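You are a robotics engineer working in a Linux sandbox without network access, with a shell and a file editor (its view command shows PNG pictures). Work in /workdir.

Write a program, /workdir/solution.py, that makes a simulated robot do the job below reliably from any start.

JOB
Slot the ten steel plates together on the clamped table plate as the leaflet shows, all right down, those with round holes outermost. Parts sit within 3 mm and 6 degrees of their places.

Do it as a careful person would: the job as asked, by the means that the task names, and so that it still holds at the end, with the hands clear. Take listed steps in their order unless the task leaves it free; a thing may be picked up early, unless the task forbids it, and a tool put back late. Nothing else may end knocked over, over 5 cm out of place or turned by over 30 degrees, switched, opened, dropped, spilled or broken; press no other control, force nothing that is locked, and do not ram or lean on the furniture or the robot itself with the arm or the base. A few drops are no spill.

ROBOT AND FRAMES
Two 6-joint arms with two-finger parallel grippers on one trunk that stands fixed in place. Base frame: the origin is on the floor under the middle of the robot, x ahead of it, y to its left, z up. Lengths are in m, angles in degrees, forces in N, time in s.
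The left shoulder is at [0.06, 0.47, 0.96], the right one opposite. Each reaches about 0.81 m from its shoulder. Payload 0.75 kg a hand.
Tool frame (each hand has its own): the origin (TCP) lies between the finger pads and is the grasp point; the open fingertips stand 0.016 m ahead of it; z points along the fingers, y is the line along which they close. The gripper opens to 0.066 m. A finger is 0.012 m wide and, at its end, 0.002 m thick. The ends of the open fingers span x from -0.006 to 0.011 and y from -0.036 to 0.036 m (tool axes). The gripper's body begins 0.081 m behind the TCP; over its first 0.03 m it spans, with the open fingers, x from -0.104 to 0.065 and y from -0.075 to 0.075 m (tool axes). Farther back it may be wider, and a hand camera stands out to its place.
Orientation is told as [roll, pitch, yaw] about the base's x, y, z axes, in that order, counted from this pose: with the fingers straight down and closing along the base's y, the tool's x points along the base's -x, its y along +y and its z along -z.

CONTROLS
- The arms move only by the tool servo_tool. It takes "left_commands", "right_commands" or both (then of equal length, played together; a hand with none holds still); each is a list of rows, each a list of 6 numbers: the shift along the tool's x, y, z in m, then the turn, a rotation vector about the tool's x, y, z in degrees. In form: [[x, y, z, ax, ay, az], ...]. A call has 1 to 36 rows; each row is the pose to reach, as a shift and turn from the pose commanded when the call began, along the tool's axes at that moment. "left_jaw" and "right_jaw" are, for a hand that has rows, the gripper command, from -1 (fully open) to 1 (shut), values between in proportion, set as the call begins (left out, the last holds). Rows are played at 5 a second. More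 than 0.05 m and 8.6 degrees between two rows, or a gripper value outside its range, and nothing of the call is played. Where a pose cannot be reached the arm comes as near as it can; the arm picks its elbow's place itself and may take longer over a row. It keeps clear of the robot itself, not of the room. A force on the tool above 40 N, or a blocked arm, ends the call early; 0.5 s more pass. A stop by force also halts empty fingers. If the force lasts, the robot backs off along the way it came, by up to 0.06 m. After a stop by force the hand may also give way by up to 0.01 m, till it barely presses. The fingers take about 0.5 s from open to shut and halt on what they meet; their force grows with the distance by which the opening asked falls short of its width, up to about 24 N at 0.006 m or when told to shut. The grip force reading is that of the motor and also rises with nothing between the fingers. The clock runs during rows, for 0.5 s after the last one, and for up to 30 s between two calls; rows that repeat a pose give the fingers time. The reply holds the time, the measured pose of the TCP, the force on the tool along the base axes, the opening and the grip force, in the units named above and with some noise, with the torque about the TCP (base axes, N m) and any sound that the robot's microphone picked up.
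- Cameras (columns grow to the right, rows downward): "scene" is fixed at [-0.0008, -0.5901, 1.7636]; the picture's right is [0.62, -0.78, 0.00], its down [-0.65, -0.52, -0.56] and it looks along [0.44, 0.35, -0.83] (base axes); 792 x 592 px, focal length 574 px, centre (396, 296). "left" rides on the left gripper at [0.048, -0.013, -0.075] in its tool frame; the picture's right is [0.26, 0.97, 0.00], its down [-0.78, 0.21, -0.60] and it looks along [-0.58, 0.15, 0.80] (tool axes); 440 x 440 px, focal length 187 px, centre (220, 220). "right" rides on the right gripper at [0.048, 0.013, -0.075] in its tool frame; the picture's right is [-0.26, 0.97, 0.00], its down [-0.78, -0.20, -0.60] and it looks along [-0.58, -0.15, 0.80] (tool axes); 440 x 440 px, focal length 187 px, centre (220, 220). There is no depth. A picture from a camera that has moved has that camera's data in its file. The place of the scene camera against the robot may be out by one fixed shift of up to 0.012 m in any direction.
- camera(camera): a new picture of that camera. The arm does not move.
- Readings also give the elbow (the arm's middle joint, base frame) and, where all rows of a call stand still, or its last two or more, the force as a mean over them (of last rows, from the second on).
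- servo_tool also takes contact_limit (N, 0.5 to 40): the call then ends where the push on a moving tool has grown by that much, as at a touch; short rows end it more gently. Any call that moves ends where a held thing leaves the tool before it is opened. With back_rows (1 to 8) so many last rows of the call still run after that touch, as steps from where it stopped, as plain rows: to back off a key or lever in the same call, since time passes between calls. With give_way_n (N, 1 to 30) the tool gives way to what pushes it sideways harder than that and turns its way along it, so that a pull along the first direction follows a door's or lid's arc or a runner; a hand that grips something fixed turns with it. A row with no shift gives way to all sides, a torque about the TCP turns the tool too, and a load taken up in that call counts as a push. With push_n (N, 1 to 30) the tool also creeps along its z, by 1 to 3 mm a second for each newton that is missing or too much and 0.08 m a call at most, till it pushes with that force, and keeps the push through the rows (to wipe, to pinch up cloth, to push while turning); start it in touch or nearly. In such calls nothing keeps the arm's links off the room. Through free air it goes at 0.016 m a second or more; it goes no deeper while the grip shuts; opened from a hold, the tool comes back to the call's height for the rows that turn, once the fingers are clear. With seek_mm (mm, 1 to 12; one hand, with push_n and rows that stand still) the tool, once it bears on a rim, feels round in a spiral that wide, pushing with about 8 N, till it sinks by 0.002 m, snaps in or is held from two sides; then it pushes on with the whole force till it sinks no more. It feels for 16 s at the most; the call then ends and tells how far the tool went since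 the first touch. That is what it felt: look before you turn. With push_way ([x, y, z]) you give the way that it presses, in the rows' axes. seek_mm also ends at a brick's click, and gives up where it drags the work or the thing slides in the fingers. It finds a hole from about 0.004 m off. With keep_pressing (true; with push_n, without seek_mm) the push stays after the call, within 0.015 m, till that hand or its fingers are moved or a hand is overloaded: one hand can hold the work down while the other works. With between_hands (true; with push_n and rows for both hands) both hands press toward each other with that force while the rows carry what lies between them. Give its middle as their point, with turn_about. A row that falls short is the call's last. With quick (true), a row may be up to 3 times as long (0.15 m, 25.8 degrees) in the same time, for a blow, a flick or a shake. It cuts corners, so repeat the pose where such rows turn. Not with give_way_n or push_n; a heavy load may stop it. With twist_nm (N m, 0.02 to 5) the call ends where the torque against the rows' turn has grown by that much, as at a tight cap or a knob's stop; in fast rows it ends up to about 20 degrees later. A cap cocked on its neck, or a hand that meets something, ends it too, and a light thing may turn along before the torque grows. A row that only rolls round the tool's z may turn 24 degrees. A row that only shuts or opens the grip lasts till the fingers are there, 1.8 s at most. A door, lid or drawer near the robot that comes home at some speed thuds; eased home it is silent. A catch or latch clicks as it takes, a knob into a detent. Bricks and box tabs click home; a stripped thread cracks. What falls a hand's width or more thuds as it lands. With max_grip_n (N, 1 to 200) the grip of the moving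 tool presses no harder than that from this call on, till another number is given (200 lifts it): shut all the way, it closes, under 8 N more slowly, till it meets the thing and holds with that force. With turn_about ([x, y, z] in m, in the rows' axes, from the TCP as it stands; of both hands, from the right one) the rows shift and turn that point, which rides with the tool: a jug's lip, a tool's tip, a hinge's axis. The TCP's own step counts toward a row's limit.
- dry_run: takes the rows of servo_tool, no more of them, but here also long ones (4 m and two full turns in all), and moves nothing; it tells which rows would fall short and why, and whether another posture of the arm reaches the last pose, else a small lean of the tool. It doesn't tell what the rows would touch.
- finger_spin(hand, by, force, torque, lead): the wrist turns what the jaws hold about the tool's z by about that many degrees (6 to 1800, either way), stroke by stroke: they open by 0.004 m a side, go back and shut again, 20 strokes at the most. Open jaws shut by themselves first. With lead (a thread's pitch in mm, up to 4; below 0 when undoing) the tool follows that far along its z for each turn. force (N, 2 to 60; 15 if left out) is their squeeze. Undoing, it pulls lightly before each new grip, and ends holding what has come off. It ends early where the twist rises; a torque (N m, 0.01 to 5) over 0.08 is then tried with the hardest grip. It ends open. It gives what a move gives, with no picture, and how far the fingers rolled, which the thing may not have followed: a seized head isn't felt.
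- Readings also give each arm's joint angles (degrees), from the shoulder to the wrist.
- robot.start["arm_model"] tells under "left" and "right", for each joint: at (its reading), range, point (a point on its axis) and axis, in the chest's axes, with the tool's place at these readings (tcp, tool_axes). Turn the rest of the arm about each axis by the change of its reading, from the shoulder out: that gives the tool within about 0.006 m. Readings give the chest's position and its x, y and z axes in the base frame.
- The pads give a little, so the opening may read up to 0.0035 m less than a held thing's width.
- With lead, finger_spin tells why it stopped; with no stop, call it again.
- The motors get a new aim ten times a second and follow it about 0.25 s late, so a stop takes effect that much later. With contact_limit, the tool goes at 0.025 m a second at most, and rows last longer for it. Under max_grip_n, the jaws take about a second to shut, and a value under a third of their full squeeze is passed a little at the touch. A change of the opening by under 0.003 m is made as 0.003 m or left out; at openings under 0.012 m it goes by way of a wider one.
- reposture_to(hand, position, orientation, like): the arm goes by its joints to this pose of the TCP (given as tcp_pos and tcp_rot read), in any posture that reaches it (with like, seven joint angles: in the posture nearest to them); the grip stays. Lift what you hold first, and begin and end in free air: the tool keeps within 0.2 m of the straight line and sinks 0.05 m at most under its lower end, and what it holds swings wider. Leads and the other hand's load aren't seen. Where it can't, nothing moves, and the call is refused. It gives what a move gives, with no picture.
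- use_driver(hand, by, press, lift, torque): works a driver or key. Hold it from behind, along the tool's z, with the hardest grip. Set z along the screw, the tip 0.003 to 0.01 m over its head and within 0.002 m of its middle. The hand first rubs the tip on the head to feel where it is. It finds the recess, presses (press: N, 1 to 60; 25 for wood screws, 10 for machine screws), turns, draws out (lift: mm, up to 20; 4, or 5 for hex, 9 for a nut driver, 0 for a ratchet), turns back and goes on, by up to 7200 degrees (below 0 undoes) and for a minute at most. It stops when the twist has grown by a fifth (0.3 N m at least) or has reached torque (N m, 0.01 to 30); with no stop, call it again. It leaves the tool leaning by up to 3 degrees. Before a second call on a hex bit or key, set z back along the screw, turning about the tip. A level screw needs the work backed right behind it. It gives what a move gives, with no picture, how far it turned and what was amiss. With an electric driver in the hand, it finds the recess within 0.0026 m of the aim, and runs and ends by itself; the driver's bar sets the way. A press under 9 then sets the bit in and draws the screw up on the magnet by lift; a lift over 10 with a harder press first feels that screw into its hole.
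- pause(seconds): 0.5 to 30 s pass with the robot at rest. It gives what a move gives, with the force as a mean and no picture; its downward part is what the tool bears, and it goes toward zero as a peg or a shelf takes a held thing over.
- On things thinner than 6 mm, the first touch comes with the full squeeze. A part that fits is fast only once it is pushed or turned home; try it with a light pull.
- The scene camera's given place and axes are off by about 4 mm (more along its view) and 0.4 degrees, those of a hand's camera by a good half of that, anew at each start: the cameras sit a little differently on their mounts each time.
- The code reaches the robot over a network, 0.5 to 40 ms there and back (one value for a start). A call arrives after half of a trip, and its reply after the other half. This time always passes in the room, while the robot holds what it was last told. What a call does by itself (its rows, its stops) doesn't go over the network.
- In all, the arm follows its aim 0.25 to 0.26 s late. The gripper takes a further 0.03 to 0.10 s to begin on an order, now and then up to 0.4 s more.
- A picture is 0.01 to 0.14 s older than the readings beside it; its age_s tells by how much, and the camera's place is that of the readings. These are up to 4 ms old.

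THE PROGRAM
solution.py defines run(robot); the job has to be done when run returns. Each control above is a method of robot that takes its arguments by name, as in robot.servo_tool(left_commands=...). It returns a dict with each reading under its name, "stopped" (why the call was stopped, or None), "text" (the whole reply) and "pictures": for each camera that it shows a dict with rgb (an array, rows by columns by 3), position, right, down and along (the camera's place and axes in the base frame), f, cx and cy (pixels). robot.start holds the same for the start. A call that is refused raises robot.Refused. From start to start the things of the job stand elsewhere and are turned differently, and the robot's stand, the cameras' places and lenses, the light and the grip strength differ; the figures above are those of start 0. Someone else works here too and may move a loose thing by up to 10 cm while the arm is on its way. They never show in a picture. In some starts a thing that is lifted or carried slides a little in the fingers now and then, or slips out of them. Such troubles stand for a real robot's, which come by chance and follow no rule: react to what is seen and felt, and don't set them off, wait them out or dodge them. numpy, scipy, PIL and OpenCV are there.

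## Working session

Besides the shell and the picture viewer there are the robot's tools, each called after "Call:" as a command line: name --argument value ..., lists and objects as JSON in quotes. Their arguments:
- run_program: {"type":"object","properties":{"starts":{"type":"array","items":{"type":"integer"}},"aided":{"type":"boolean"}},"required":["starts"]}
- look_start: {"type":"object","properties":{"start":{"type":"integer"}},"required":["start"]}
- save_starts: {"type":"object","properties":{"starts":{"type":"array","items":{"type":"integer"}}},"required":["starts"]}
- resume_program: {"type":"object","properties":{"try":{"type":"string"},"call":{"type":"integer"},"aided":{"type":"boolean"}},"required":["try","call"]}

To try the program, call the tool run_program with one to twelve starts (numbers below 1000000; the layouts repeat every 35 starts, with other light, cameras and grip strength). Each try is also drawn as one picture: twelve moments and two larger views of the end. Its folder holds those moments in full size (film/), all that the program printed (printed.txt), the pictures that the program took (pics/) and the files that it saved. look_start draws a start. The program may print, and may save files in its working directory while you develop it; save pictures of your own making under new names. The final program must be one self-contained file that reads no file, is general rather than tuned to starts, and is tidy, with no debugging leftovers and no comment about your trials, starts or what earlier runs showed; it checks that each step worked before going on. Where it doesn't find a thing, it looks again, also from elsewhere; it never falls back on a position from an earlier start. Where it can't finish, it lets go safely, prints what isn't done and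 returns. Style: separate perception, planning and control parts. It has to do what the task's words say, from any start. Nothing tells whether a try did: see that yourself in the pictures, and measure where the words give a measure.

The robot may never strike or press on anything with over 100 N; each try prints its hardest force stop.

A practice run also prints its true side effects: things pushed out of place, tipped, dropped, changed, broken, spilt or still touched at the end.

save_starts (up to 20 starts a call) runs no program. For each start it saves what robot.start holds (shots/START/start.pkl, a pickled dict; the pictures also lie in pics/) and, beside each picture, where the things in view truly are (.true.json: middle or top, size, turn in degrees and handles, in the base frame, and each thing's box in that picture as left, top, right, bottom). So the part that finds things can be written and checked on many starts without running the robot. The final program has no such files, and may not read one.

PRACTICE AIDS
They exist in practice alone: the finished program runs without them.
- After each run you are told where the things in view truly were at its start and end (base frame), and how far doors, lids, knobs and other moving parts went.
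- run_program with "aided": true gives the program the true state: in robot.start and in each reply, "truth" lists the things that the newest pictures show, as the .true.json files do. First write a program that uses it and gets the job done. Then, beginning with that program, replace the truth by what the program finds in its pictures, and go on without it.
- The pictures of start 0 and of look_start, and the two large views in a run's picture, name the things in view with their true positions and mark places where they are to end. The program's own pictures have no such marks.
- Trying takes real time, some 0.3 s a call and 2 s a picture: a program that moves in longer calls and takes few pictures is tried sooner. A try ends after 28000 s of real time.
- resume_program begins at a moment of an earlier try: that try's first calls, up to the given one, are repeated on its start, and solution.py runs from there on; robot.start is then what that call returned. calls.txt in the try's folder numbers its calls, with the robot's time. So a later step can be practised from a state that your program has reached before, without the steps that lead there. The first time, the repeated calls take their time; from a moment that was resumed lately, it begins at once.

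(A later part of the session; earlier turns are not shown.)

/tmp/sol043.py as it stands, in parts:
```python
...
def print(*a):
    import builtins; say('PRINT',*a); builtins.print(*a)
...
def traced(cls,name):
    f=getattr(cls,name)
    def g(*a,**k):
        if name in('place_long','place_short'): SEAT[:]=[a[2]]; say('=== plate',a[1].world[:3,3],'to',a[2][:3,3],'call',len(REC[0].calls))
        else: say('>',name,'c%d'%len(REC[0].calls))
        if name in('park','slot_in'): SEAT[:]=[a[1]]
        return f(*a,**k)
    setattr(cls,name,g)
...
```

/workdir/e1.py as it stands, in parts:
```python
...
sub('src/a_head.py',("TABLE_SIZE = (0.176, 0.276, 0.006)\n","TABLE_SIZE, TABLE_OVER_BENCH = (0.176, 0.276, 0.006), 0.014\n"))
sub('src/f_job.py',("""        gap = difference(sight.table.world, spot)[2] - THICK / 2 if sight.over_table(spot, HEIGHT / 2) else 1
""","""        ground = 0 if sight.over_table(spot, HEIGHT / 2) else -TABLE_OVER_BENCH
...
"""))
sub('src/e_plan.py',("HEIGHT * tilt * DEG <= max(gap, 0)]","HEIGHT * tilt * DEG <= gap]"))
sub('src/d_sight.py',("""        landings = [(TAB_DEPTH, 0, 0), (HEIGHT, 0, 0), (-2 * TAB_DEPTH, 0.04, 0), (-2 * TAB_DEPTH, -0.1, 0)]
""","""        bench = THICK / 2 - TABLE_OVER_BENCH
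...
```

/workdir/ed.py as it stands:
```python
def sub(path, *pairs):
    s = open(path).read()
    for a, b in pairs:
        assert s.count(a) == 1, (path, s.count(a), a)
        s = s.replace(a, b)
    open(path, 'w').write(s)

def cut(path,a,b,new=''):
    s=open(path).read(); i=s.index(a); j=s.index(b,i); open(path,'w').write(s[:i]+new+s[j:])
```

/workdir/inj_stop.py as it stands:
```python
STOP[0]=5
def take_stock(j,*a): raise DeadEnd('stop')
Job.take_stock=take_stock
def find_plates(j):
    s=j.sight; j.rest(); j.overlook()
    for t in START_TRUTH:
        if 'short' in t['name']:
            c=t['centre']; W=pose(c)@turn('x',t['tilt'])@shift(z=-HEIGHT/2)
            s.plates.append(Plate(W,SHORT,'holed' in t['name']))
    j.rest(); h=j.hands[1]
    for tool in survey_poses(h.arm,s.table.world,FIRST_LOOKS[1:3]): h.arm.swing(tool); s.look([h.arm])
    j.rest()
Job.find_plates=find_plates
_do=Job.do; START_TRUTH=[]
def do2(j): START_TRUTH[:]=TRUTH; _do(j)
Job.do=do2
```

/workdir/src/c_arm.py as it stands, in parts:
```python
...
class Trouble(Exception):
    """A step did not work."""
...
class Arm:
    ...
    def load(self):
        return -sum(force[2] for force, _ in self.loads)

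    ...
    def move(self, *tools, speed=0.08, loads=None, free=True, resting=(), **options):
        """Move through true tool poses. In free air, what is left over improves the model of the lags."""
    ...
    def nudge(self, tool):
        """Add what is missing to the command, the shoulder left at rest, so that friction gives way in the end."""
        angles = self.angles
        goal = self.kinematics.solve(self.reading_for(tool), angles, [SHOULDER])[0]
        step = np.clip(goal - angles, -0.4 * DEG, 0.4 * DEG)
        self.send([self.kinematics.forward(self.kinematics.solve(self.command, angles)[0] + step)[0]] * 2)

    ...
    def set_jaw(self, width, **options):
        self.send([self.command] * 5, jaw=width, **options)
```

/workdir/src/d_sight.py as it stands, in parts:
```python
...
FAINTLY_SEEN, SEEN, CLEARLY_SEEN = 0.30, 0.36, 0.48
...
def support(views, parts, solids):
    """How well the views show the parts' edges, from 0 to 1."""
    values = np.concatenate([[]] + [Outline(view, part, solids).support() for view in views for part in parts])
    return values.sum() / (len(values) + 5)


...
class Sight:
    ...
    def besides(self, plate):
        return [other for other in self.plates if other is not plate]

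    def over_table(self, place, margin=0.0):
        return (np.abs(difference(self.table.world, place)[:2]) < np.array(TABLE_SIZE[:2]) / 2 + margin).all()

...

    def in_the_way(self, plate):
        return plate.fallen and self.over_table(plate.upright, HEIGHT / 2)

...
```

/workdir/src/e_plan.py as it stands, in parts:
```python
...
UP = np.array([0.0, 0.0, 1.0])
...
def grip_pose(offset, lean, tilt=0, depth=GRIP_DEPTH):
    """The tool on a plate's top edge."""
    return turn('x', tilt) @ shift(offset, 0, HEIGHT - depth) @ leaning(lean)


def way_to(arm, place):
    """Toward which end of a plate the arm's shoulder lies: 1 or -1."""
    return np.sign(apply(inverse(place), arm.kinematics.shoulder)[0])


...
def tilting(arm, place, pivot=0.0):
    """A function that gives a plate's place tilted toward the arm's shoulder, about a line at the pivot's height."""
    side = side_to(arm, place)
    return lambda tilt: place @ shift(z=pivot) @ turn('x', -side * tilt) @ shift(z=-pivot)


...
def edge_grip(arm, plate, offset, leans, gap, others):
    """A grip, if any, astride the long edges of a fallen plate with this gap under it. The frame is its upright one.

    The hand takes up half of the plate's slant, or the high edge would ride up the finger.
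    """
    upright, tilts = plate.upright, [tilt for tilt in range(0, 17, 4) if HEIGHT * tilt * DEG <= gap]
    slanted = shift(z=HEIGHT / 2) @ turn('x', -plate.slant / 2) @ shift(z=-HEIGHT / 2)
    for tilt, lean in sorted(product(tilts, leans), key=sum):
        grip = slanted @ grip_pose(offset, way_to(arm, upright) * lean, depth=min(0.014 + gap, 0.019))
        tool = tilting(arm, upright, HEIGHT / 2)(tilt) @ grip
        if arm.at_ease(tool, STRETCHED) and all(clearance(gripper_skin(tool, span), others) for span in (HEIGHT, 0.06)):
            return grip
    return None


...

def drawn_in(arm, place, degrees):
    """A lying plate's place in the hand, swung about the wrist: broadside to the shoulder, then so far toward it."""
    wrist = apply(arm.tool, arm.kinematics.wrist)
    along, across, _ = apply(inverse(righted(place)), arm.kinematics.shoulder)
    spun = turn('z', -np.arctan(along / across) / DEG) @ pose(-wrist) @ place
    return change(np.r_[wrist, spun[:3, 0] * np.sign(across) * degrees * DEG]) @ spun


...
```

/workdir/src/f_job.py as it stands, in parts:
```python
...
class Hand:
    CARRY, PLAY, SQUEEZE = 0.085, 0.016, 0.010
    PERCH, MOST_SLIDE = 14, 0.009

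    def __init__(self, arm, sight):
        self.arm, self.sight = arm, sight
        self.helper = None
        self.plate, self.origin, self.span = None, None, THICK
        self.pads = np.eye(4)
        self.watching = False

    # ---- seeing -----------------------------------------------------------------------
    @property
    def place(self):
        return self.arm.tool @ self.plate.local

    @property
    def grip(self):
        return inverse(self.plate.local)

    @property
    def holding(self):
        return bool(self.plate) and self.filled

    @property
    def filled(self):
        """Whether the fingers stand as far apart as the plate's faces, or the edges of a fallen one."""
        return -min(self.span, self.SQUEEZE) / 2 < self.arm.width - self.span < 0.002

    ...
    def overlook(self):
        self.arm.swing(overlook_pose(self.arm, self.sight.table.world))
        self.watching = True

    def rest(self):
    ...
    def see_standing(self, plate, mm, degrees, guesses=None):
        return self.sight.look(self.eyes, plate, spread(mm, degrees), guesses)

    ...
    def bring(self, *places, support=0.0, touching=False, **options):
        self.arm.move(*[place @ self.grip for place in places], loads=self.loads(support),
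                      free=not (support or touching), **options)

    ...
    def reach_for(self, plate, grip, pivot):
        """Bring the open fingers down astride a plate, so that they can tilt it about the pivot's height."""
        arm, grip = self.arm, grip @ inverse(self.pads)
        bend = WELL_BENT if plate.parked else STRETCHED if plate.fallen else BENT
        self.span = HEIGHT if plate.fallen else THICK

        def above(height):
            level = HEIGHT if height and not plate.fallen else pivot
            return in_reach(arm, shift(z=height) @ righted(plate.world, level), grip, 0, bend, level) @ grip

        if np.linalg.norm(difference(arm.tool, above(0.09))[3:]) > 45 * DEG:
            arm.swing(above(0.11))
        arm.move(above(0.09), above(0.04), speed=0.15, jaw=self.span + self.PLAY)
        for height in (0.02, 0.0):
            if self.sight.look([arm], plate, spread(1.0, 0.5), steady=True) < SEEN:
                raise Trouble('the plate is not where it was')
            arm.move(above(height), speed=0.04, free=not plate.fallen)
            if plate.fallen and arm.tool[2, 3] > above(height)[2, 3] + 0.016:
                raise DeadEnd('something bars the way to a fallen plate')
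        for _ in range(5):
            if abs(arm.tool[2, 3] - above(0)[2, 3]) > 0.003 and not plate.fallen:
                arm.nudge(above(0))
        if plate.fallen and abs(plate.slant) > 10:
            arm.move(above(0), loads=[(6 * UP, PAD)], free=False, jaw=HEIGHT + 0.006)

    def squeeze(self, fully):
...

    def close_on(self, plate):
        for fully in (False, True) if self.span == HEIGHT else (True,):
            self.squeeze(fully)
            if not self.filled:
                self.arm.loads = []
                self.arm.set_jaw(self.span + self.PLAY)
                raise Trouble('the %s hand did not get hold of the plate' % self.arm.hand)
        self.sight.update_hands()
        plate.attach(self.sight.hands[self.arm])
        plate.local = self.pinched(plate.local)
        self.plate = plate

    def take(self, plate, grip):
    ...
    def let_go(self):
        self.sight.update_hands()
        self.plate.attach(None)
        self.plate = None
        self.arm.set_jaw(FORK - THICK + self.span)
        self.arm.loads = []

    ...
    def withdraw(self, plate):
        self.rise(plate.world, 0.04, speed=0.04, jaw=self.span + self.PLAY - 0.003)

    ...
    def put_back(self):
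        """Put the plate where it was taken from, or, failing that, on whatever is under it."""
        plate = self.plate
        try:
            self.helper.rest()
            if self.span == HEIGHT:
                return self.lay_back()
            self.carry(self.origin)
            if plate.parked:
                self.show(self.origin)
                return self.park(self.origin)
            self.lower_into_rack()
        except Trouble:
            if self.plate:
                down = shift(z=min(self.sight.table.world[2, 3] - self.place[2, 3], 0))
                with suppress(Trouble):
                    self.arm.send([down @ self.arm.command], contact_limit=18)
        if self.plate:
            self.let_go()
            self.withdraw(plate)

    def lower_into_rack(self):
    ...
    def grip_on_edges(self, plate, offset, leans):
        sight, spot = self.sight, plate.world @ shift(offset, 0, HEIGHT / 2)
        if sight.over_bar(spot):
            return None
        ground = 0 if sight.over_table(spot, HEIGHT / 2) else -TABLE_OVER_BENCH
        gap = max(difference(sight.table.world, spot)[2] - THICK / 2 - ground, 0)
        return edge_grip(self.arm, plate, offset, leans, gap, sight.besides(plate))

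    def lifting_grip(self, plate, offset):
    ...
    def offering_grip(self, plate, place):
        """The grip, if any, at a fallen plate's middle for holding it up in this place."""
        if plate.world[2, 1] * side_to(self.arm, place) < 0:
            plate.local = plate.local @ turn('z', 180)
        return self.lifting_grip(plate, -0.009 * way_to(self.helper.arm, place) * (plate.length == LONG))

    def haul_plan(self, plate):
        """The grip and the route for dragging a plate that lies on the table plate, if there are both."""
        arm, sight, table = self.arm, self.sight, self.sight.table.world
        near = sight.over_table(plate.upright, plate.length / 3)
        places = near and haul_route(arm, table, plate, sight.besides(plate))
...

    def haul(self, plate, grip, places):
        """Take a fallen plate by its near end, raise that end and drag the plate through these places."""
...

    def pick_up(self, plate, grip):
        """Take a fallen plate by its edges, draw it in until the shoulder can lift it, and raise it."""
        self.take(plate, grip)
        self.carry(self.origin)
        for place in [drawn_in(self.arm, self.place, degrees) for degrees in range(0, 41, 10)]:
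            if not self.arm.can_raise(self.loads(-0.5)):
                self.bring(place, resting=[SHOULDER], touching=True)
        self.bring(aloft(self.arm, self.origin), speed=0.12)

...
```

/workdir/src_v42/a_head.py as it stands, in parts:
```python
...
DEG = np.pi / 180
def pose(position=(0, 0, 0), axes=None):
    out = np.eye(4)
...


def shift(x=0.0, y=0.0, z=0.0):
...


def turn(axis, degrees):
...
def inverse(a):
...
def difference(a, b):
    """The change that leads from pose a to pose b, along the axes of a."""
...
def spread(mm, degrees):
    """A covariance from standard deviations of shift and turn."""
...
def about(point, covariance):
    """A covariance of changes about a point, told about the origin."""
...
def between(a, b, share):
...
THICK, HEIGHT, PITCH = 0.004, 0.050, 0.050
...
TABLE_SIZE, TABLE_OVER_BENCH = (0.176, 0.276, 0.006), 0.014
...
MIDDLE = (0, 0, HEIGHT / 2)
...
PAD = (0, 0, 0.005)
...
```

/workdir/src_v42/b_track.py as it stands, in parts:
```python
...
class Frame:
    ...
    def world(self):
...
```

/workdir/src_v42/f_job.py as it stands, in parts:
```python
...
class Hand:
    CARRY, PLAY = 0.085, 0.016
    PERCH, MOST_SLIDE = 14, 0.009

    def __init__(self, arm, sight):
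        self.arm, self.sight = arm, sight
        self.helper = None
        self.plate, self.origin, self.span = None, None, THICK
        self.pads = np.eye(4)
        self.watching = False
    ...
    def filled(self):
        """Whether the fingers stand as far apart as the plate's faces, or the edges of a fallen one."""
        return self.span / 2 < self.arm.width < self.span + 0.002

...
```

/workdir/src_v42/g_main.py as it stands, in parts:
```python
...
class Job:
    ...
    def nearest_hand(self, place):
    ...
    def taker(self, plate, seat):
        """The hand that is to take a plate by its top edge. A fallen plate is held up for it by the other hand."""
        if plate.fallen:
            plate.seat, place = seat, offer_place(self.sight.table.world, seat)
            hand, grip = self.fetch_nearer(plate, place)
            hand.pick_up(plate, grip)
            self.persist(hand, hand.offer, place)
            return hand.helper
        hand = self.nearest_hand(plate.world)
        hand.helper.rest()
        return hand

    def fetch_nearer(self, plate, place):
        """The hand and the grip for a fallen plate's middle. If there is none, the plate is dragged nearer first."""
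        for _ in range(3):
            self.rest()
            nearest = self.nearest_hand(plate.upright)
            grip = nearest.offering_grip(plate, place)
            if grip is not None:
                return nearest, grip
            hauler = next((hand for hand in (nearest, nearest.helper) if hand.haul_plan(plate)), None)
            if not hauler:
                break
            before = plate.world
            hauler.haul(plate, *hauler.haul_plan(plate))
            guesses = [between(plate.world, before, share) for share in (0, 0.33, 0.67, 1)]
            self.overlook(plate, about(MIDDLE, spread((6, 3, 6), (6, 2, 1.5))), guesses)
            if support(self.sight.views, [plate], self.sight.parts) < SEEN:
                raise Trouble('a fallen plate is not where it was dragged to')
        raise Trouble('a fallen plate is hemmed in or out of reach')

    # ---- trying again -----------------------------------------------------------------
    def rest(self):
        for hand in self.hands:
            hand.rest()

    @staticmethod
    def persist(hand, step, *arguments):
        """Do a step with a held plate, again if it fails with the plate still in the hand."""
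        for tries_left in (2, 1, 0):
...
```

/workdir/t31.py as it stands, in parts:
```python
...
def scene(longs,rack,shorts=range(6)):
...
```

```bash
cd /workdir && cut -c1-200 runs/067_start229/log.txt | sed -n '/=== plate/,$p' | grep -v "^left_"; python3 - <<'E'
import pickle
for run,rg in (('067',range(18,27)),):
  s,c=pickle.load(open('runs/%s_start229/replay0.pkl'%run,'rb'))
  for k in rg:
    n,kw,r=c[k]
    if n!='camera': print(run,k+1,n,kw.get('right_jaw'),r.get('right_width'),r.get('right_gripper_force'),r.get('right_tcp_pos'),r.get('right_tcp_rot'),(r.get('stopped') or '')[:30])
E
```

```text
=== plate [ 0.58 -0.43  0.76] to [ 0.58 -0.07  0.75] call 14
> pick_up c14
> reach_for c14
   go r [ 0.1 -0.   1.4 -0.   0.1  0.2] q [-1. 47. 69. 11. 67. -6.] F [2.6, 0.8, 4.3] w 0.0659
#3 c16  r surprise [ 2.7  4.4 -0.3  1.5 -2.   0.4] sup 0.54
      plate moved [ 0.5 -0.2  0.1  0.1  0.  -0.2] sup [0.53] off [   2.5 -359.3    7.3    0.2 -150.8   98.1] ERR [-0.6 -0.2  0.2] yaw 0.0 tilt 113.9/114
   go r [ 1.4  1.7  6.7  0.2 -0.7  0.1] q [-1. 48. 68.  9. 67. -5.] F [-9.1, 0.5, 7.0] w 0.0656
#4 c18  r surprise [-0.3 -0.3 -0.7  0.3 -0.  -0.1] sup 0.49
      plate moved [-0.1 -0.1  0.1  0.2  0.1 -0.1] sup [0.56] off [   2.5 -359.5    7.3    0.2 -150.5   98.3] ERR [-0.5 -0.4  0.3] yaw -0.0 tilt 113.7/114
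   go r [ 3.3  3.8  5.2  0.1 -0.8  0.2] q [-1. 51. 68.  9. 65. -5.] F [-5.7, 2.8, 6.1] w 0.0653
   go r [ 2.   0.8  4.4 -0.3 -0.1  0.2] q [-1. 51. 68.  9. 65. -6.] F [3.8, 1.1, 10.8] w 0.0555
> close_on c20
#5 c23 GLANCE [ 0.7 -1.2  1.2  0.7 -0.3 -0.6] sup 0.46
> carry c23
   STOPPED call 24 time_s: 471.7
right_tcp_pos: [0.5818, -0.4533, 0.7864]
right_tcp_rot: [8.4, 3.3, 0.0]
right_wrist_force: [-3.8, 0.6, 0.5
PRINT Looking again, since the right arm was stopped: stopped in row 5 (right hand): the held thing left the tool; the commanded pose is now the measured one
PRINT Giving up, since stop
> let_go c24
> retreat c25
> retreat c25
   go r [-0.8  0.3 -6.7 -0.1  0.7  0.1] q [-1. 41. 62.  9. 82. -3.] F [8.6, -0.5, -2.9] w 0.0588
PRINT Not done: 6 plates are not slotted in, and 0 are not right down.
real time 26
067 19 servo_tool None 0.0653 0.1 [0.5827, -0.4505, 0.7611] [8.4, 3.1, 0.2] 
067 20 servo_tool -0.696969696969697 0.0555 0.0 [0.5822, -0.4526, 0.7599] [8.5, 3.2, 0.2] 
067 21 servo_tool -0.21212121212121215 0.049 25.3 [0.5818, -0.4523, 0.7593] [8.5, 3.3, 0.2] 
067 22 servo_tool 1.0 0.049 25.4 [0.5818, -0.4523, 0.7593] [8.5, 3.3, 0.2] 
067 24 servo_tool None 0.0 21.0 [0.5818, -0.4533, 0.7864] [8.4, 3.3, 0.0] stopped in row 5 (right hand):
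067 25 servo_tool -0.7878787878787878 0.0588 0.1 [0.5818, -0.4533, 0.7864] [8.4, 3.3, 0.0] 
067 26 servo_tool None 0.0588 0.2 [0.5814, -0.4521, 0.8858] [8.6, 3.7, 0.1] 
067 27 reposture_to None 0.0588 0.1 [0.4021, -0.2975, 0.9852] [-1.5, 3.9, 30.0] 
```

Call:
resume_program --try "058_start229" --call 262 --aided true

```text
start 229: the program ran to its end; ended at 484 s after 30 calls; force stops 0; side effects: slot short on the floor; picture: runs/068_start229/film.png
truly, at the start (base frame, m): long holed plate middle [0.606, 0.31, 0.77], turned -90.0 degrees; long plain rib middle [0.502, 0.31, 0.77], turned -90.0 degrees; long plain rib middle [0.658, 0.31, 0.77], turned -90.0 degrees; long holed plate middle [0.554, 0.31, 0.77], turned -90.0 degrees; short holed plate middle [0.58, -0.277, 0.773], turned 0.0 degrees; short plain rib middle [0.58, -0.185, 0.773], turned 0.0 degrees; short plain rib middle [0.58, -0.231, 0.773], turned 0.0 degrees; short plain rib middle [0.58, -0.323, 0.773], turned 0.0 degrees; short plain rib middle [0.58, -0.415, 0.773], turned 0.0 degrees; short holed plate middle [0.58, -0.369, 0.773], turned 0.0 degrees; silver nozzle middle [0.45, 0.82, 0.897], turned -90.0 degrees; red tray middle [0.48, 0.67, 0.752], turned -90.0 degrees; burnt insulator middle [0.43, 0.93, 0.746], turned -90.0 degrees; green tray middle [0.6, -0.625, 0.757], turned -90.0 degrees
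truly, at the end (base frame, m): long holed plate middle [0.655, 0.005, 0.776], turned -90.0 degrees; long plain rib middle [0.555, 0.006, 0.776], turned -90.0 degrees; long plain rib middle [0.605, 0.005, 0.776], turned -90.0 degrees; long holed plate middle [0.505, 0.006, 0.776], turned -90.0 degrees; short holed plate middle [0.58, -0.276, 0.773], turned 0.0 degrees; short plain rib middle [0.58, -0.185, 0.773], turned 0.0 degrees; short plain rib middle [0.58, -0.231, 0.773], turned 0.0 degrees; short plain rib middle [0.58, -0.325, 0.773], turned 0.0 degrees; short holed plate middle [0.58, -0.369, 0.773], turned 0.0 degrees; red tray middle [0.48, 0.67, 0.752], turned -90.0 degrees
Looking again, since the right arm was stopped: stopped in row 13 (right hand): the held thing left the tool; the commanded pose is now the measured one
Giving up, since stop
Not done: 6 plates are not slotted in, and 0 are not right down.
```

```bash
cd /workdir && cut -c1-160 runs/068_start229/log.txt | sed -n '/close_on/,$p' | grep -v "^left_" | head -50; grep -n "FINGER =" -B2 -A8 src/a_head.py; python3 - <<'E'
import json,glob
for d in sorted(glob.glob('shots/*'),key=lambda s:int(s.split('/')[1])):
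    f=glob.glob(d+'/pics/*scene.true.json') or glob.glob(d+'/*scene.true.json')
    if not f: continue
    t=json.load(open(f[0])); t=t if isinstance(t,list) else t.get('things')
    sy=[x['centre'][1] for x in t if 'short' in x['name']]; lo=[x['centre'] for x in t if 'long' in x['name']]
    print(d,min(sy,default=0),max(sy,default=0),lo[:1],end=' | ')
E
```

```text
> close_on c20
#5 c23 GLANCE [ 0.6 -1.5  1.1  0.7 -0.3 -0.5] sup 0.47
> carry c23
   go r [ 0.2 -1.4 -1.8  0.1 -0.2 -0.3] q [-1. 48. 68.  9. 68. -5.] F [-1.2, 0.3, -8.1] w 0.049
   go r [-0.4  0.3 -0.2  0.2  0.1 -0.2] q [-1. 44. 66.  9. 75. -4.] F [-1.3, -0.4, -7.6] w 0.049
   go r [-0.1 -0.3  0.6 -0.1 -0.   0.2] q [-1. 44. 66.  9. 74. -4.] F [16.4, 0.3, -5.0] w 0.049
   STOPPED call 27 time_s: 479.6
right_tcp_pos: [0.4827, -0.2428, 0.9883]
right_tcp_rot: [9.6, 0.6, -0.1]
right_wrist_force: [-5.5, -3.0, -2
PRINT Looking again, since the right arm was stopped: stopped in row 13 (right hand): the held thing left the tool; the commanded pose is now the measured one
PRINT Giving up, since stop
> let_go c27
> retreat c28
> retreat c28
PRINT Not done: 6 plates are not slotted in, and 0 are not right down.
real time 29
187-
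188-# The gripper in its tool frame, as convex pieces. A finger: z, its span in x, its span outward.
189:FINGER = np.vstack([box(x, d, (z,)) for z, x, d in (
190-    (0.017, (-0.005, 0.006), (0.000, 0.003)), (-0.022, (-0.018, 0.019), (0.003, 0.018)),
191-    (-0.046, (-0.028, 0.029), (0.005, 0.026)), (-0.058, (-0.028, 0.024), (0.006, 0.026)),
192-    (-0.080, (-0.020, 0.018), (0.007, 0.026)))])
193-PAD = (0, 0, 0.005)
194-GRIPPER_BODY = [box((-0.022, 0.022), (-0.075, 0.075), (-0.102, -0.078)),
195-                box((-0.038, 0.030), (-0.030, 0.030), (-0.200, -0.080)),
196-                box((-0.110, -0.030), (-0.023, 0.023), (-0.140, -0.095)),
197-                box((0.020, 0.066), (-0.024, 0.024), (-0.096, -0.072))]
shots/0 -0.415 -0.185 [[0.606, 0.31, 0.77]] | shots/1 -0.415 -0.185 [[0.606, 0.31, 0.77]] | shots/2 -0.415 -0.185 [[0.606, 0.31, 0.77]] | shots/3 -0.415 -0.185 [[0.606, 0.31, 0.77]] | shots/4 -0.415 -0.185 [[0.606, 0.31, 0.77]] | shots/5 -0.415 -0.185 [[0.606, 0.31, 0.77]] | shots/6 -0.415 -0.185 [[0.606, 0.31, 0.77]] | shots/7 -0.415 -0.185 [[0.606, 0.31, 0.77]] | shots/8 -0.415 -0.185 [[0.606, 0.31, 0.77]] | shots/9 -0.415 -0.185 [[0.606, 0.31, 0.77]] | shots/10 -0.415 -0.185 [[0.606, 0.31, 0.77]] | shots/11 -0.415 -0.185 [[0.606, 0.31, 0.77]] | shots/12 -0.415 -0.185 [[0.606, 0.31, 0.77]] | shots/13 -0.415 -0.185 [[0.606, 0.31, 0.77]] | shots/14 -0.415 -0.185 [[0.606, 0.31, 0.77]] | shots/15 -0.415 -0.185 [[0.606, 0.31, 0.77]] | shots/16 -0.415 -0.185 [[0.606, 0.31, 0.77]] | shots/17 -0.415 -0.185 [[0.606, 0.31, 0.77]] | shots/18 -0.415 -0.185 [[0.606, 0.31, 0.77]] | shots/19 -0.415 -0.185 [[0.606, 0.31, 0.77]] | shots/20 -0.415 -0.185 [[0.606, 0.31, 0.77]] | shots/21 -0.415 -0.185 [[0.606, 0.31, 0.77]] | shots/22 -0.415 -0.185 [[0.606, 0.31, 0.77]] |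 shots/23 -0.415 -0.185 [[0.606, 0.31, 0.77]] | shots/24 -0.415 -0.185 [[0.606, 0.31, 0.77]] | shots/25 -0.415 -0.185 [[0.606, 0.31, 0.77]] | shots/26 -0.415 -0.185 [[0.606, 0.31, 0.77]] | shots/27 -0.415 -0.185 [[0.606, 0.31, 0.77]] | shots/28 -0.415 -0.185 [[0.606, 0.31, 0.77]] | shots/29 -0.415 -0.185 [[0.606, 0.31, 0.77]] | shots/30 -0.415 -0.185 [[0.606, 0.31, 0.77]] | shots/31 -0.415 -0.185 [[0.606, 0.31, 0.77]] | shots/32 -0.415 -0.185 [[0.606, 0.31, 0.77]] | shots/33 -0.415 -0.185 [[0.606, 0.31, 0.77]] | shots/34 -0.415 -0.185 [[0.606, 0.31, 0.77]] | shots/35 -0.415 -0.185 [[0.606, 0.31, 0.77]] | shots/36 -0.415 -0.185 [[0.606, 0.31, 0.77]] | shots/70 -0.415 -0.185 [[0.606, 0.31, 0.77]] | 
```

```bash
cd /workdir && for f in runs/0{3,4,5}*/log.txt; do grep "^> \|^PRINT" $f | awk -v f=$f '/> offer/{o=1} o&&/> take_over/{print f,"ok"; o=0} o&&/^PRINT/{print f,substr($0,1,110); o=0}'; done | awk '{if($2=="ok")n++; else print} END{print n,"ok"}'; grep -n "def change\|def between" -A6 src/a_head.py
```

```text
runs/036_start3/log.txt PRINT Once more, since a move of the left arm was refused: it found no way there; nothing moved
runs/036_start3/log.txt PRINT Once more, since a move of the left arm was refused: it found no way there; nothing moved
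runs/036_start3/log.txt PRINT Looking again, since a move of the left arm was refused: it found no way there; nothing moved
runs/036_start3/log.txt PRINT Once more, since a move of the left arm was refused: it found no way there; nothing moved
runs/036_start3/log.txt PRINT Once more, since a move of the left arm was refused: it found no way there; nothing moved
runs/036_start3/log.txt PRINT Looking again, since a move of the left arm was refused: it found no way there; nothing moved
runs/036_start3/log.txt PRINT Once more, since a move of the left arm was refused: it found no way there; nothing moved
runs/036_start3/log.txt PRINT Once more, since a move of the left arm was refused: it found no way there; nothing moved
runs/036_start3/log.txt PRINT Giving up, since a move of the left arm was refused: it found no way there; nothing moved
runs/036_start6/log.txt PRINT Once more, since a move of the left arm was refused: it found no way there; nothing moved
runs/036_start6/log.txt PRINT Once more, since a move of the left arm was refused: it found no way there; nothing moved
runs/036_start6/log.txt PRINT Looking again, since a move of the left arm was refused: it found no way there; nothing moved
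runs/036_start6/log.txt PRINT Once more, since a move of the left arm was refused: it found no way there; nothing moved
runs/036_start6/log.txt PRINT Once more, since a move of the left arm was refused: it found no way there; nothing moved
runs/036_start6/log.txt PRINT Looking again, since a move of the left arm was refused: it found no way there; nothing moved
runs/036_start6/log.txt PRINT Once more, since a move of the left arm was refused: it found no way there; nothing moved
runs/036_start6/log.txt PRINT Once more, since a move of the left arm was refused: it found no way there; nothing moved
runs/036_start6/log.txt PRINT Looking again, since a move of the left arm was refused: it found no way there; nothing moved
runs/036_start6/log.txt PRINT Once more, since a move of the left arm was refused: it found no way there; nothing moved
runs/036_start6/log.txt PRINT Once more, since a move of the left arm was refused: it found no way there; nothing moved
runs/036_start6/log.txt PRINT Giving up, since a move of the left arm was refused: it found no way there; nothing moved
runs/036_start7/log.txt PRINT Once more, since a move of the left arm was refused: it found no way there; nothing moved
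runs/036_start7/log.txt PRINT Once more, since a move of the left arm was refused: it found no way there; nothing moved
runs/036_start7/log.txt PRINT Looking again, since a move of the left arm was refused: it found no way there; nothing moved
runs/036_start7/log.txt PRINT Once more, since a move of the left arm was refused: it found no way there; nothing moved
runs/036_start7/log.txt PRINT Once more, since a move of the left arm was refused: it found no way there; nothing moved
runs/036_start7/log.txt PRINT Looking again, since a move of the left arm was refused: it found no way there; nothing moved
runs/036_start7/log.txt PRINT Once more, since a move of the left arm was refused: it found no way there; nothing moved
runs/037_start3/log.txt PRINT Looking again, since the left arm was stopped: stopped in row 17 (left hand): the held thing left the to
runs/039_start2/log.txt PRINT Once more, since a move of the left arm was refused: it found no way there; nothing moved
runs/039_start2/log.txt PRINT Once more, since a move of the left arm was refused: it found no way there; nothing moved
runs/039_start2/log.txt PRINT Giving up, since a move of the left arm was refused: it found no way there; nothing moved
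runs/039_start8/log.txt PRINT Once more, since the right arm was stopped: stopped in row 4 (right hand): the force on the tool passed 
runs/039_start8/log.txt PRINT Once more, since the right arm was stopped: stopped in row 5 (right hand): the force on the tool passed 
runs/040_start1/log.txt PRINT Once more, since the right arm does not reach that far
runs/040_start1/log.txt PRINT Once more, since the right arm does not reach that far
runs/040_start1/log.txt PRINT Looking again, since the right arm does not reach that far
runs/040_start10/log.txt PRINT Once more, since the left arm does not reach that far
runs/040_start10/log.txt PRINT Once more, since the left arm does not reach that far
runs/040_start10/log.txt PRINT Looking again, since the left arm does not reach that far
runs/040_start10/log.txt PRINT Once more, since the left arm does not reach that far
runs/040_start10/log.txt PRINT Once more, since the left arm does not reach that far
runs/040_start10/log.txt PRINT Looking again, since the left arm does not reach that far
runs/040_start2/log.txt PRINT Once more, since the right arm does not reach that far
runs/040_start2/log.txt PRINT Once more, since the right arm does not reach that far
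runs/040_start2/log.txt PRINT Giving up, since the right arm does not reach that far
runs/040_start4/log.txt PRINT Once more, since the left arm does not reach that far
runs/040_start4/log.txt PRINT Once more, since the left arm does not reach that far
runs/040_start4/log.txt PRINT Looking again, since the left arm does not reach that far
runs/040_start8/log.txt PRINT Once more, since the right arm does not reach that far
runs/040_start8/log.txt PRINT Once more, since the right arm does not reach that far
runs/040_start8/log.txt PRINT Looking again, since the right arm does not reach that far
runs/040_start8/log.txt PRINT Once more, since the right arm does not reach that far
runs/040_start8/log.txt PRINT Once more, since the right arm does not reach that far
runs/040_start8/log.txt PRINT Looking again, since the right arm does not reach that far
runs/040_start8/log.txt PRINT Once more, since the right arm does not reach that far
runs/040_start8/log.txt PRINT Once more, since the right arm does not reach that far
runs/040_start8/log.txt PRINT Giving up, since the right arm does not reach that far
runs/044_start27/log.txt PRINT Once more, since the right arm was stopped: stopped in row 6 (right hand): the force on the tool passed 
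runs/044_start27/log.txt PRINT Once more, since the right arm was stopped: stopped in row 5 (right hand): the force on the tool passed 
runs/044_start27/log.txt PRINT Looking again, since the right arm was stopped: stopped in row 6 (right hand): the force on the tool pas
runs/046_start13/log.txt PRINT Looking again, since the left arm was stopped: stopped in row 21 (left hand): the held thing left the to
runs/056_start1/log.txt PRINT Once more, since the plate is not seen in the right hand
runs/056_start1/log.txt PRINT Once more, since the plate is not seen in the right hand
runs/056_start1/log.txt PRINT Looking again, since the plate is not where it was
37 ok
41:def change(d):
42-    return pose(d[:3], Rotation.from_rotvec(d[3:]).as_matrix())
43-
44-
45-def difference(a, b):
46-    """The change that leads from pose a to pose b, along the axes of a."""
47-    d = inverse(a) @ b
--
63:def between(a, b, share):
64-    return a @ change(difference(a, b) * share)
65-
66-
67-def box(x, y, z):
68-    return np.array([(a, b, c) for a in x for b in y for c in z], float)
69-
```

```bash
cd /workdir && cp src_v42/f_job.py src/f_job.py && python3 - <<'E'
from ed import *
sub('src/d_sight.py', ('''    def in_the_way(self, plate):''','''    def gap_under(self, spot):
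        """How far a lying plate is, at this spot, above the table plate or the bench."""
        ground = 0 if self.over_table(spot, HEIGHT / 2) else -TABLE_OVER_BENCH
        return max(difference(self.table.world, spot)[2] - THICK / 2 - ground, 0)

    def propped(self, plate):
        """Whether a fallen plate has one long edge on the ground and the other up on something."""
        return plate.fallen and abs(plate.slant) > 12 and self.gap_under(plate.world @ shift(z=plate.low_edge)) < 0.003

    def in_the_way(self, plate):'''),
('''    @property
    def upright(self):''', '''    @property
    def low_edge(self):
        """The z, in its own frame, of a fallen plate's lower edge."""
        return HEIGHT * (self.world[2, 2] < 0)

    @property
    def upright(self):'''))
sub('src/e_plan.py', ('''def drawn_in(arm''','''def unpropped(plate, share, height):
    """A propped-up plate's place beside its prop, at a height, with this share of its slant taken out."""
    downhill = plate.world[:3, 2] * (1, 1, 0) * -np.sign(plate.world[2, 2])
    hinge = shift(z=plate.low_edge)
    return pose(0.012 * downhill + height * UP) @ plate.world @ hinge @ turn('x', share * plate.slant) @ inverse(hinge)


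def drawn_in(arm'''))
sub('src/f_job.py',
('CARRY, PLAY = 0.085, 0.016', 'CARRY, PLAY, SQUEEZE = 0.085, 0.016, 0.010'),
('return self.span / 2 < self.arm.width < self.span + 0.002', 'return -min(self.span, self.SQUEEZE) / 2 < self.arm.width - self.span < 0.002'),
('''                arm.nudge(above(0))
''', '''                arm.nudge(above(0))
        if self.sight.propped(plate):
            arm.move(above(0), loads=[(6 * UP, PAD)], free=False, jaw=HEIGHT + 0.006)
'''),
('''    def close_on(self, plate):
        self.arm.set_jaw(0)
        if not self.filled:
''','''    def close_on(self, plate):
        """Shut the fingers; on a propped-up plate only so far that they cannot upend it if they slip."""
        self.arm.set_jaw(self.sight.propped(plate) * (HEIGHT - self.SQUEEZE), gripping=True)
        if not self.filled:
            self.arm.loads = []
'''),
('''        ground = 0 if sight.over_table(spot, HEIGHT / 2) else -TABLE_OVER_BENCH
        gap = max(difference(sight.table.world, spot)[2] - THICK / 2 - ground, 0)
        return edge_grip(self.arm, plate.upright, offset, leans, gap, sight.besides(plate))
''','''        return edge_grip(self.arm, plate, offset, leans, sight.gap_under(spot), sight.besides(plate))
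'''),
('''    def pick_up(self, plate, grip):''','''    def lay_flat(self, plate, grip):
        """The fingertips barely catch a propped-up plate, so it is only lifted off its prop and laid beside that."""
        places = [unpropped(plate, share, height) for share, height in ((0.2, 0.008), (0.6, 0.001))]
        guesses = [between(unpropped(plate, 1, 0), plate.world, share) for share in (0, 0.5, 1)]
        self.take(plate, grip)
        try:
            self.bring(*places, speed=0.03, touching=True)
        finally:
            self.let_go()
            self.withdraw(plate)
        if self.see_standing(plate, (4, 3, 5), (4, 2, 1.5), guesses) < SEEN:
            raise Trouble('a fallen plate is not where it was laid')

    def pick_up(self, plate, grip):'''))
sub('src/g_main.py', ('''            grip = nearest.offering_grip(plate, place)
            if grip is not None:
''','''            grip = nearest.offering_grip(plate, place)
            if grip is not None and self.sight.propped(plate):
                nearest.lay_flat(plate, grip)
                grip = nearest.offering_grip(plate, place)
            if grip is not None:
'''))
E
./mk.sh inj_resume.py inj_stop.py
```

```text
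imports
```

Call:
resume_program --try "058_start229" --call 262 --aided true

```text
start 229: the program ran to its end; ended at 480 s after 27 calls; force stops 0; side effects: none; picture: runs/069_start229/film.png
truly, at the start (base frame, m): long holed plate middle [0.606, 0.31, 0.77], turned -90.0 degrees; long plain rib middle [0.502, 0.31, 0.77], turned -90.0 degrees; long plain rib middle [0.658, 0.31, 0.77], turned -90.0 degrees; long holed plate middle [0.554, 0.31, 0.77], turned -90.0 degrees; short holed plate middle [0.58, -0.277, 0.773], turned 0.0 degrees; short plain rib middle [0.58, -0.185, 0.773], turned 0.0 degrees; short plain rib middle [0.58, -0.231, 0.773], turned 0.0 degrees; short plain rib middle [0.58, -0.323, 0.773], turned 0.0 degrees; short plain rib middle [0.58, -0.415, 0.773], turned 0.0 degrees; short holed plate middle [0.58, -0.369, 0.773], turned 0.0 degrees; silver nozzle middle [0.45, 0.82, 0.897], turned -90.0 degrees; red tray middle [0.48, 0.67, 0.752], turned -90.0 degrees; burnt insulator middle [0.43, 0.93, 0.746], turned -90.0 degrees; green tray middle [0.6, -0.625, 0.757], turned -90.0 degrees
truly, at the end (base frame, m): long holed plate middle [0.655, 0.005, 0.776], turned -90.0 degrees; long plain rib middle [0.555, 0.006, 0.776], turned -90.0 degrees; long plain rib middle [0.605, 0.005, 0.776], turned -90.0 degrees; long holed plate middle [0.505, 0.006, 0.776], turned -90.0 degrees; short holed plate middle [0.58, -0.277, 0.773], turned 0.0 degrees; short plain rib middle [0.58, -0.185, 0.773], turned 0.0 degrees; short plain rib middle [0.58, -0.231, 0.773], turned 0.0 degrees; short plain rib middle [0.58, -0.323, 0.773], turned 0.0 degrees; short plain rib middle [0.583, -0.452, 0.75], turned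 0.0 degrees; short holed plate middle [0.58, -0.369, 0.773], turned 0.0 degrees; red tray middle [0.48, 0.67, 0.752], turned -90.0 degrees
Looking again, since the right arm was stopped: stopped in row 5 (right hand): the held thing left the tool; the commanded pose is now the measured one
Giving up, since stop
Not done: 6 plates are not slotted in, and 0 are not right down.
```

```bash
cd /workdir && cut -c1-190 runs/069_start229/log.txt | sed -n '/=== plate/,$p' | grep -v "^left_" | head -60
```

```text
=== plate [ 0.58 -0.43  0.76] to [ 0.58 -0.07  0.75] call 14
> reach_for c14
   go r [-1.  -0.4  0.3  0.1  0.2  0.2] q [-2. 47. 69. 11. 67. -6.] F [-1.5, 0.9, 4.0] w 0.0659
#3 c16  r surprise [ 3.   4.5 -0.5  1.4 -1.9  0.4] sup 0.53
      plate moved [ 0.5 -0.1  0.   0.1 -0.  -0.2] sup [0.53] off [   2.5 -359.2    7.3    0.3 -150.8   98.1] ERR [-0.5 -0.1  0.1] yaw 0.1 tilt 113.9/114
   go r [ 1.8  2.2  6.   0.1 -0.5 -0.4] q [-1. 49. 68.  9. 67. -5.] F [-13.7, 1.1, 6.7] w 0.0655
#4 c18  r surprise [-0.3 -0.3 -0.6  0.3  0.  -0. ] sup 0.52
      plate moved [-0.  -0.2  0.2  0.1  0.1 -0.1] sup [0.58] off [   2.5 -359.5    7.3    0.3 -150.6   98.2] ERR [-0.6 -0.4  0.3] yaw 0.0 tilt 113.7/114
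   go r [ 2.8  3.4  6.   0.  -0.6  0.4] q [-1. 51. 68.  9. 65. -5.] F [-9.2, 2.7, 7.3] w 0.0653
   go r [ 1.3  0.9  4.3 -0.2  0.1  0.2] q [-1. 51. 68.  9. 65. -6.] F [8.0, 1.1, 14.8] w 0.0553
> close_on c20
#5 c22 GLANCE [ 0.7 -1.3  1.2  0.8 -0.3 -0.6] sup 0.46
   STOPPED call 23 time_s: 470.8
right_tcp_pos: [0.5824, -0.448, 0.7631]
right_tcp_rot: [4.9, 2.8, -0.1]
right_wrist_force: [1.0, 1.3, 0.2]
rig
> let_go c23
> withdraw c24
   go r [-3.6 -0.3 -8.   0.1  1.   0. ] q [ 0. 47. 68.  5. 69. -1.] F [-1.4, -0.2, -4.9] w 0.0635
PRINT Looking again, since the right arm was stopped: stopped in row 5 (right hand): the held thing left the tool; the commanded pose is now the measured one
PRINT Giving up, since stop
> retreat c25
> retreat c25
   go r [-1.1  0.  -6.4 -0.2  0.9  0.3] q [ 1. 41. 62.  5. 82. -0.] F [0.1, -0.5, -4.6] w 0.0635
PRINT Not done: 6 plates are not slotted in, and 0 are not right down.
real time 27
```

```bash
cd /workdir && python3 - <<'E'
from ed import *
sub('src/f_job.py',
("((0.2, 0.008), (0.6, 0.001))","((0.2, 0.01), (0.6, 0.001))"),
('''            self.bring(*places, speed=0.03, touching=True)
''','''            self.bring(shift(z=0.01) @ self.origin, speed=0.03, touching=True)
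            self.bring(*places, speed=0.04, touching=True)
'''))
E
./mk.sh inj_resume.py inj_stop.py
```

```text
imports
```

Call:
resume_program --try "058_start229" --call 262 --aided true

```text
start 229: the program ran to its end; ended at 663 s after 133 calls; force stops 0; side effects: none; picture: runs/070_start229/film.png
truly, at the start (base frame, m): long holed plate middle [0.606, 0.31, 0.77], turned -90.0 degrees; long plain rib middle [0.502, 0.31, 0.77], turned -90.0 degrees; long plain rib middle [0.658, 0.31, 0.77], turned -90.0 degrees; long holed plate middle [0.554, 0.31, 0.77], turned -90.0 degrees; short holed plate middle [0.58, -0.277, 0.773], turned 0.0 degrees; short plain rib middle [0.58, -0.185, 0.773], turned 0.0 degrees; short plain rib middle [0.58, -0.231, 0.773], turned 0.0 degrees; short plain rib middle [0.58, -0.323, 0.773], turned 0.0 degrees; short plain rib middle [0.58, -0.415, 0.773], turned 0.0 degrees; short holed plate middle [0.58, -0.369, 0.773], turned 0.0 degrees; silver nozzle middle [0.45, 0.82, 0.897], turned -90.0 degrees; red tray middle [0.48, 0.67, 0.752], turned -90.0 degrees; burnt insulator middle [0.43, 0.93, 0.746], turned -90.0 degrees; green tray middle [0.6, -0.625, 0.757], turned -90.0 degrees
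truly, at the end (base frame, m): long holed plate middle [0.655, 0.005, 0.776], turned -90.0 degrees; long plain rib middle [0.555, 0.005, 0.776], turned -90.0 degrees; long plain rib middle [0.605, 0.005, 0.776], turned -90.0 degrees; long holed plate middle [0.505, 0.005, 0.776], turned -90.0 degrees; short holed plate middle [0.58, -0.277, 0.773], turned 0.0 degrees; short plain rib middle [0.58, -0.185, 0.773], turned 0.0 degrees; short plain rib middle [0.58, -0.231, 0.773], turned 0.0 degrees; short plain rib middle [0.58, -0.323, 0.773], turned 0.0 degrees; short plain rib middle [0.58, -0.07, 0.779], turned -180.0 degrees; short holed plate middle [0.58, -0.369, 0.773], turned 0.0 degrees; red tray middle [0.48, 0.67, 0.752], turned -90.0 degrees
Not done: 5 plates are not slotted in, and 0 are not right down.
```

```bash
cd /workdir && cut -c1-190 runs/070_start229/log.txt | sed -n '/close_on/,$p' | grep -v "^left_" | head -44;  grep "^>\|^PRINT" runs/070_start229/log.txt | tr '\n' ' '
```

```text
> close_on c20
#5 c22 GLANCE [ 0.8 -1.1  1.1  0.8 -0.3 -0.5] sup 0.42
   go r [ 0.1  0.8  0.4  0.2 -0.3  0.2] q [-1. 50. 68. 10. 65. -5.] F [12.4, -0.1, -7.6] w 0.049
   go r [ 2.6 -0.4  5.1 -0.1 -0.8 -0.2] q [ 3. 51. 68. -6. 64.  7.] F [-3.5, -0.5, 4.7] w 0.049
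> let_go c24
> withdraw c25
   go r [ 0.1  0.9  0.   0.  -0.4  0.2] q [ 3. 47. 68. -6. 68.  6.] F [3.0, -0.3, -4.8] w 0.0629
#6 c27  r surprise [-3.   1.  -2.8  0.4  0.6  0.3] sup 0.50
      plate moved [ 0.5 -2.4  0.5  0.9  0.6  0.4] sup [0.7] off [   2.5 -366.3  -10.8   -1.2 -126.2  128.1] ERR [-0.7 -0.3  1.6] yaw -0.6 tilt 89.1/90
> pick_up c27
> reach_for c27
   go r [-0.3 -0.4 -0.7 -0.   0.  -0.1] q [ 2. 47. 68. -4. 68.  5.] F [1.2, 0.6, 2.1] w 0.0659
#7 c29  r surprise [-0.4  0.4 -0.7  0.   0.1 -0.2] sup 0.47
      plate moved [ 0.  -0.  -0.2 -0.   0.  -0. ] sup [0.67] off [   2.5 -366.1  -10.8   -1.2 -126.2  128.1] ERR [-0.8 -0.1  1.6] yaw -0.7 tilt 89.1/90
   go r [-1.1 -0.2 -0.6  0.1  0.2 -0.1] q [ 2. 49. 69. -4. 65.  5.] F [0.0, -0.4, 3.2] w 0.0659
#8 c31  r surprise [-0.2 -0.4 -0.6 -0.1  0.1 -0.2] sup 0.49
      plate moved [ 0.1 -0.   0.1  0.  -0.  -0. ] sup [0.74] off [   2.4 -366.2  -10.8   -1.1 -126.2  128.1] ERR [-0.9 -0.2  1.6] yaw -0.6 tilt 89.1/90
   go r [ 0.2  2.7  2.6  0.1 -0.   0.1] q [ 3. 51. 69. -4. 63.  6.] F [1.1, 1.3, 6.2] w 0.0656
> close_on c32
#9 c34 GLANCE [-0.  -2.4  0.7  0.6  0.1 -0.8] sup 0.49
> carry c34
   go r [ 0.3 -0.1 -0.4 -0.3  0.2  0.2] q [ 3. 48. 68. -5. 67.  5.] F [2.4, -0.1, -6.5] w 0.0496
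   go r [-0.5  0.1 -0.7 -0.1  0.2 -0.1] q [ 2. 42. 66. -4. 75.  5.] F [0.8, -0.4, -7.8] w 0.0496
   go r [-1.  -0.3  0.  -0.3  0.3 -0.2] q [ 2. 42. 67. -4. 73.  5.] F [16.5, 1.8, -4.7] w 0.0496
   go r [-0.2 -0.2  0.1  0.1 -0.1 -0.1] q [32. 26. 65. -2. 90. 34.] F [-10.4, -7.8, -7.3] w 0.0496
> offer c38
#10 c39 GLANCE [-1.   2.4  1.3 -1.1 -0.4  1.1] sup 0.69
> turn_over c39
   go r [-0.1  0.2 -1.7 -0.   0.   0. ] q [33. 26. 64. -2. 90. 34.] F [-10.1, -8.6, -6.5] w 0.0496
   go r [ 0.   0.6 -0.5  0.1 -0.2  0.1] q [ 31.  45.  73. 104.  61. 151.] F [-10.7, -7.1, -1.1] w 0.0496
   go r [-0.3  0.1  1.3  0.2 -0.2 -0. ] q [ 31.  52.  73. 108.  63. 143.] F [-8.4, -5.6, 0.7] w 0.0496
#11 c46  l surprise [-2.1 -0.7 -3.7  0.4  0.6  0.2] sup 0.47
      plate moved [ 16.9 -12.7   3.9  -0.8  -1.6  -5. ] sup [0.42] off [-53.3  62.5 145.2  -0.6  -1.8  -5. ] ERR [-3.1 -0.2 -0.8] yaw 0.0 tilt 1.9/1
   go r [-0.7 -0.1 -0.8  0.1 -0.3 -0. ] q [ 31.  52.  73. 105.  67. 145.] F [4.0, 2.9, -2.6] w 0.0496
#12 c48  l surprise [ 0.3 -1.2 -0.7 -0.2 -0.2 -0. ] sup 0.49
      plate moved [ 0.4 -1.1 -0.8 -0.  -0.2 -0. ] sup [0.63] off [-71.4  62.5 145.5   0.   -0.5  -0.1] ERR [-1.6 -1.5 -3.5] yaw -0.1 tilt 0.5/1
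   go r [-0.3  0.1 -0.2  0.  -0.4  0.2] q [ 31.  52.  73. 105.  67. 145.] F [0.9, 0.2, -2.1] w 0.0496
#13 c50  l surprise [-0.1 -0.5 -0.4  0.1 -0.1  0. ] sup 0.48
      plate moved [-0.3 -0.4 -0.2 -0.  -0.  -0.1] sup [0.62] off [-72.2  62.2 145.    0.   -0.4   0.1] ERR [-1.4 -1.8 -4. ] yaw 0.1 tilt 0.4/1
> reach_for c51
   go l [ 0.3  0.2  0.5 -0.1 -0.   0. ] q [  60.   41.   52.  -39.   67. -113.] F [9.7, -17.1, 1.8] w 0.0198
#14 c54  l surprise [ 5.2  0.6  4.4 -1.8 -0.9  0. ] sup 0.52
      plate moved [ 0.1 -0.3  0.   0.1 -0.  -0.1] sup [0.49] off [-72.2  62.  145.    0.1  -0.4  -0. ] ERR [-1.4 -2.1 -4. ] yaw -0.0 tilt 0.5/1
   go l [ 0.6 -0.6  1.5 -0.3 -0.1  0.1] q [  61.   42.   53.  -39.   66. -112.] F [-0.5, 1.7, 1.8] w 0.0198
> reach_for c14 > close_on c20 > let_go c24 > withdraw c25 > pick_up c27 > reach_for c27 > close_on c32 > carry c34 > offer c38 > turn_over c39 > reach_for c51 > close_on c57 > take_over c58 > carry c63 > park c69 > pass_level c69 > align c72 > let_go c77 > withdraw c78 > reach_for c85 > close_on c91 > carry c93 > slot_in c101 > pass_level c101 > align c104 > pass_level c111 > align c116 > let_go c125 > withdraw c126 PRINT Not done: 5 plates are not slotted in, and 0 are not right down. 
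```

```bash
cd /workdir && python3 - <<'E'
from ed import *
sub('src/d_sight.py', ("return plate.fallen and abs(plate.slant) > 12 and self.gap_under", "return plate.steep and self.gap_under"),
('''    @property
    def low_edge(self):''','''    @property
    def steep(self):
        return self.fallen and abs(self.slant) > 18

    @property
    def low_edge(self):'''))
cut('src/e_plan.py', '    The hand takes up half', '        tool = tilting(arm, upright, HEIGHT / 2)', '''    Where there is room, the hand takes up half of the plate's slant, so that the high edge does not ride up the finger.
    """
    upright, tilts = plate.upright, [tilt for tilt in range(0, 17, 4) if HEIGHT * tilt * DEG <= gap]
    for slant, (tilt, lean) in product((plate.slant / 2, 0), sorted(product(tilts, leans), key=sum)):
        slanted = shift(z=HEIGHT / 2) @ turn('x', -slant) @ shift(z=-HEIGHT / 2)
        grip = slanted @ grip_pose(offset, way_to(arm, upright) * lean, depth=min(0.014 + gap, 0.019))
''')
sub('src/f_job.py',
('on a propped-up plate only so far','on a plate that lies steep only so far'),
('self.sight.propped(plate) * (HEIGHT', 'plate.steep * (HEIGHT'),
('''        try:
            self.bring(shift(z=0.01) @ self.origin, speed=0.03, touching=True)
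            self.bring(*places, speed=0.04, touching=True)
        finally:
            self.let_go()
            self.withdraw(plate)
''','''        with suppress(Trouble):
            self.bring(shift(z=0.01) @ self.origin, speed=0.03, touching=True)
            self.bring(*places, speed=0.04, touching=True)
        self.let_go()
        self.withdraw(plate)
'''))
cut('src/g_main.py','    def fetch_nearer(','    # ---- trying again','''    def ready_fallen(self, plate, place):
        """The hand and the grip for a fallen plate's middle. If need be, it is dragged nearer or laid flat first."""
        for tries_left in (2, 1, 0):
            self.rest()
            hand = self.nearest_hand(plate.upright)
            grip = hand.offering_grip(plate, place)
            if grip is None:
                self.drag_nearer(plate, hand)
            elif tries_left and self.sight.propped(plate):
                hand.lay_flat(plate, grip)
            else:
                return hand, grip
        raise Trouble('a fallen plate does not come within reach')

    def drag_nearer(self, plate, nearest):
        hauler = next((hand for hand in (nearest, nearest.helper) if hand.haul_plan(plate)), None)
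        if not hauler:
            raise Trouble('a fallen plate is hemmed in or out of reach')
        before = plate.world
        hauler.haul(plate, *hauler.haul_plan(plate))
        guesses = [between(plate.world, before, share) for share in (0, 0.33, 0.67, 1)]
        self.overlook(plate, about(MIDDLE, spread((6, 3, 6), (6, 2, 1.5))), guesses)
        if support(self.sight.views, [plate], self.sight.parts) < SEEN:
            raise Trouble('a fallen plate is not where it was dragged to')

''')
sub('src/g_main.py',('self.fetch_nearer(','self.ready_fallen('))
E
cat > inj_stop2.py <<'E'
def take_over(h): h.arm.set_jaw(0.02); h.plate=None; h.helper.plate=None; raise SystemError('handed over')
Hand.take_over=take_over
traced(Hand,'lay_flat')
E
./mk.sh inj_resume.py inj_stop.py inj_stop2.py
```

```text
imports
```

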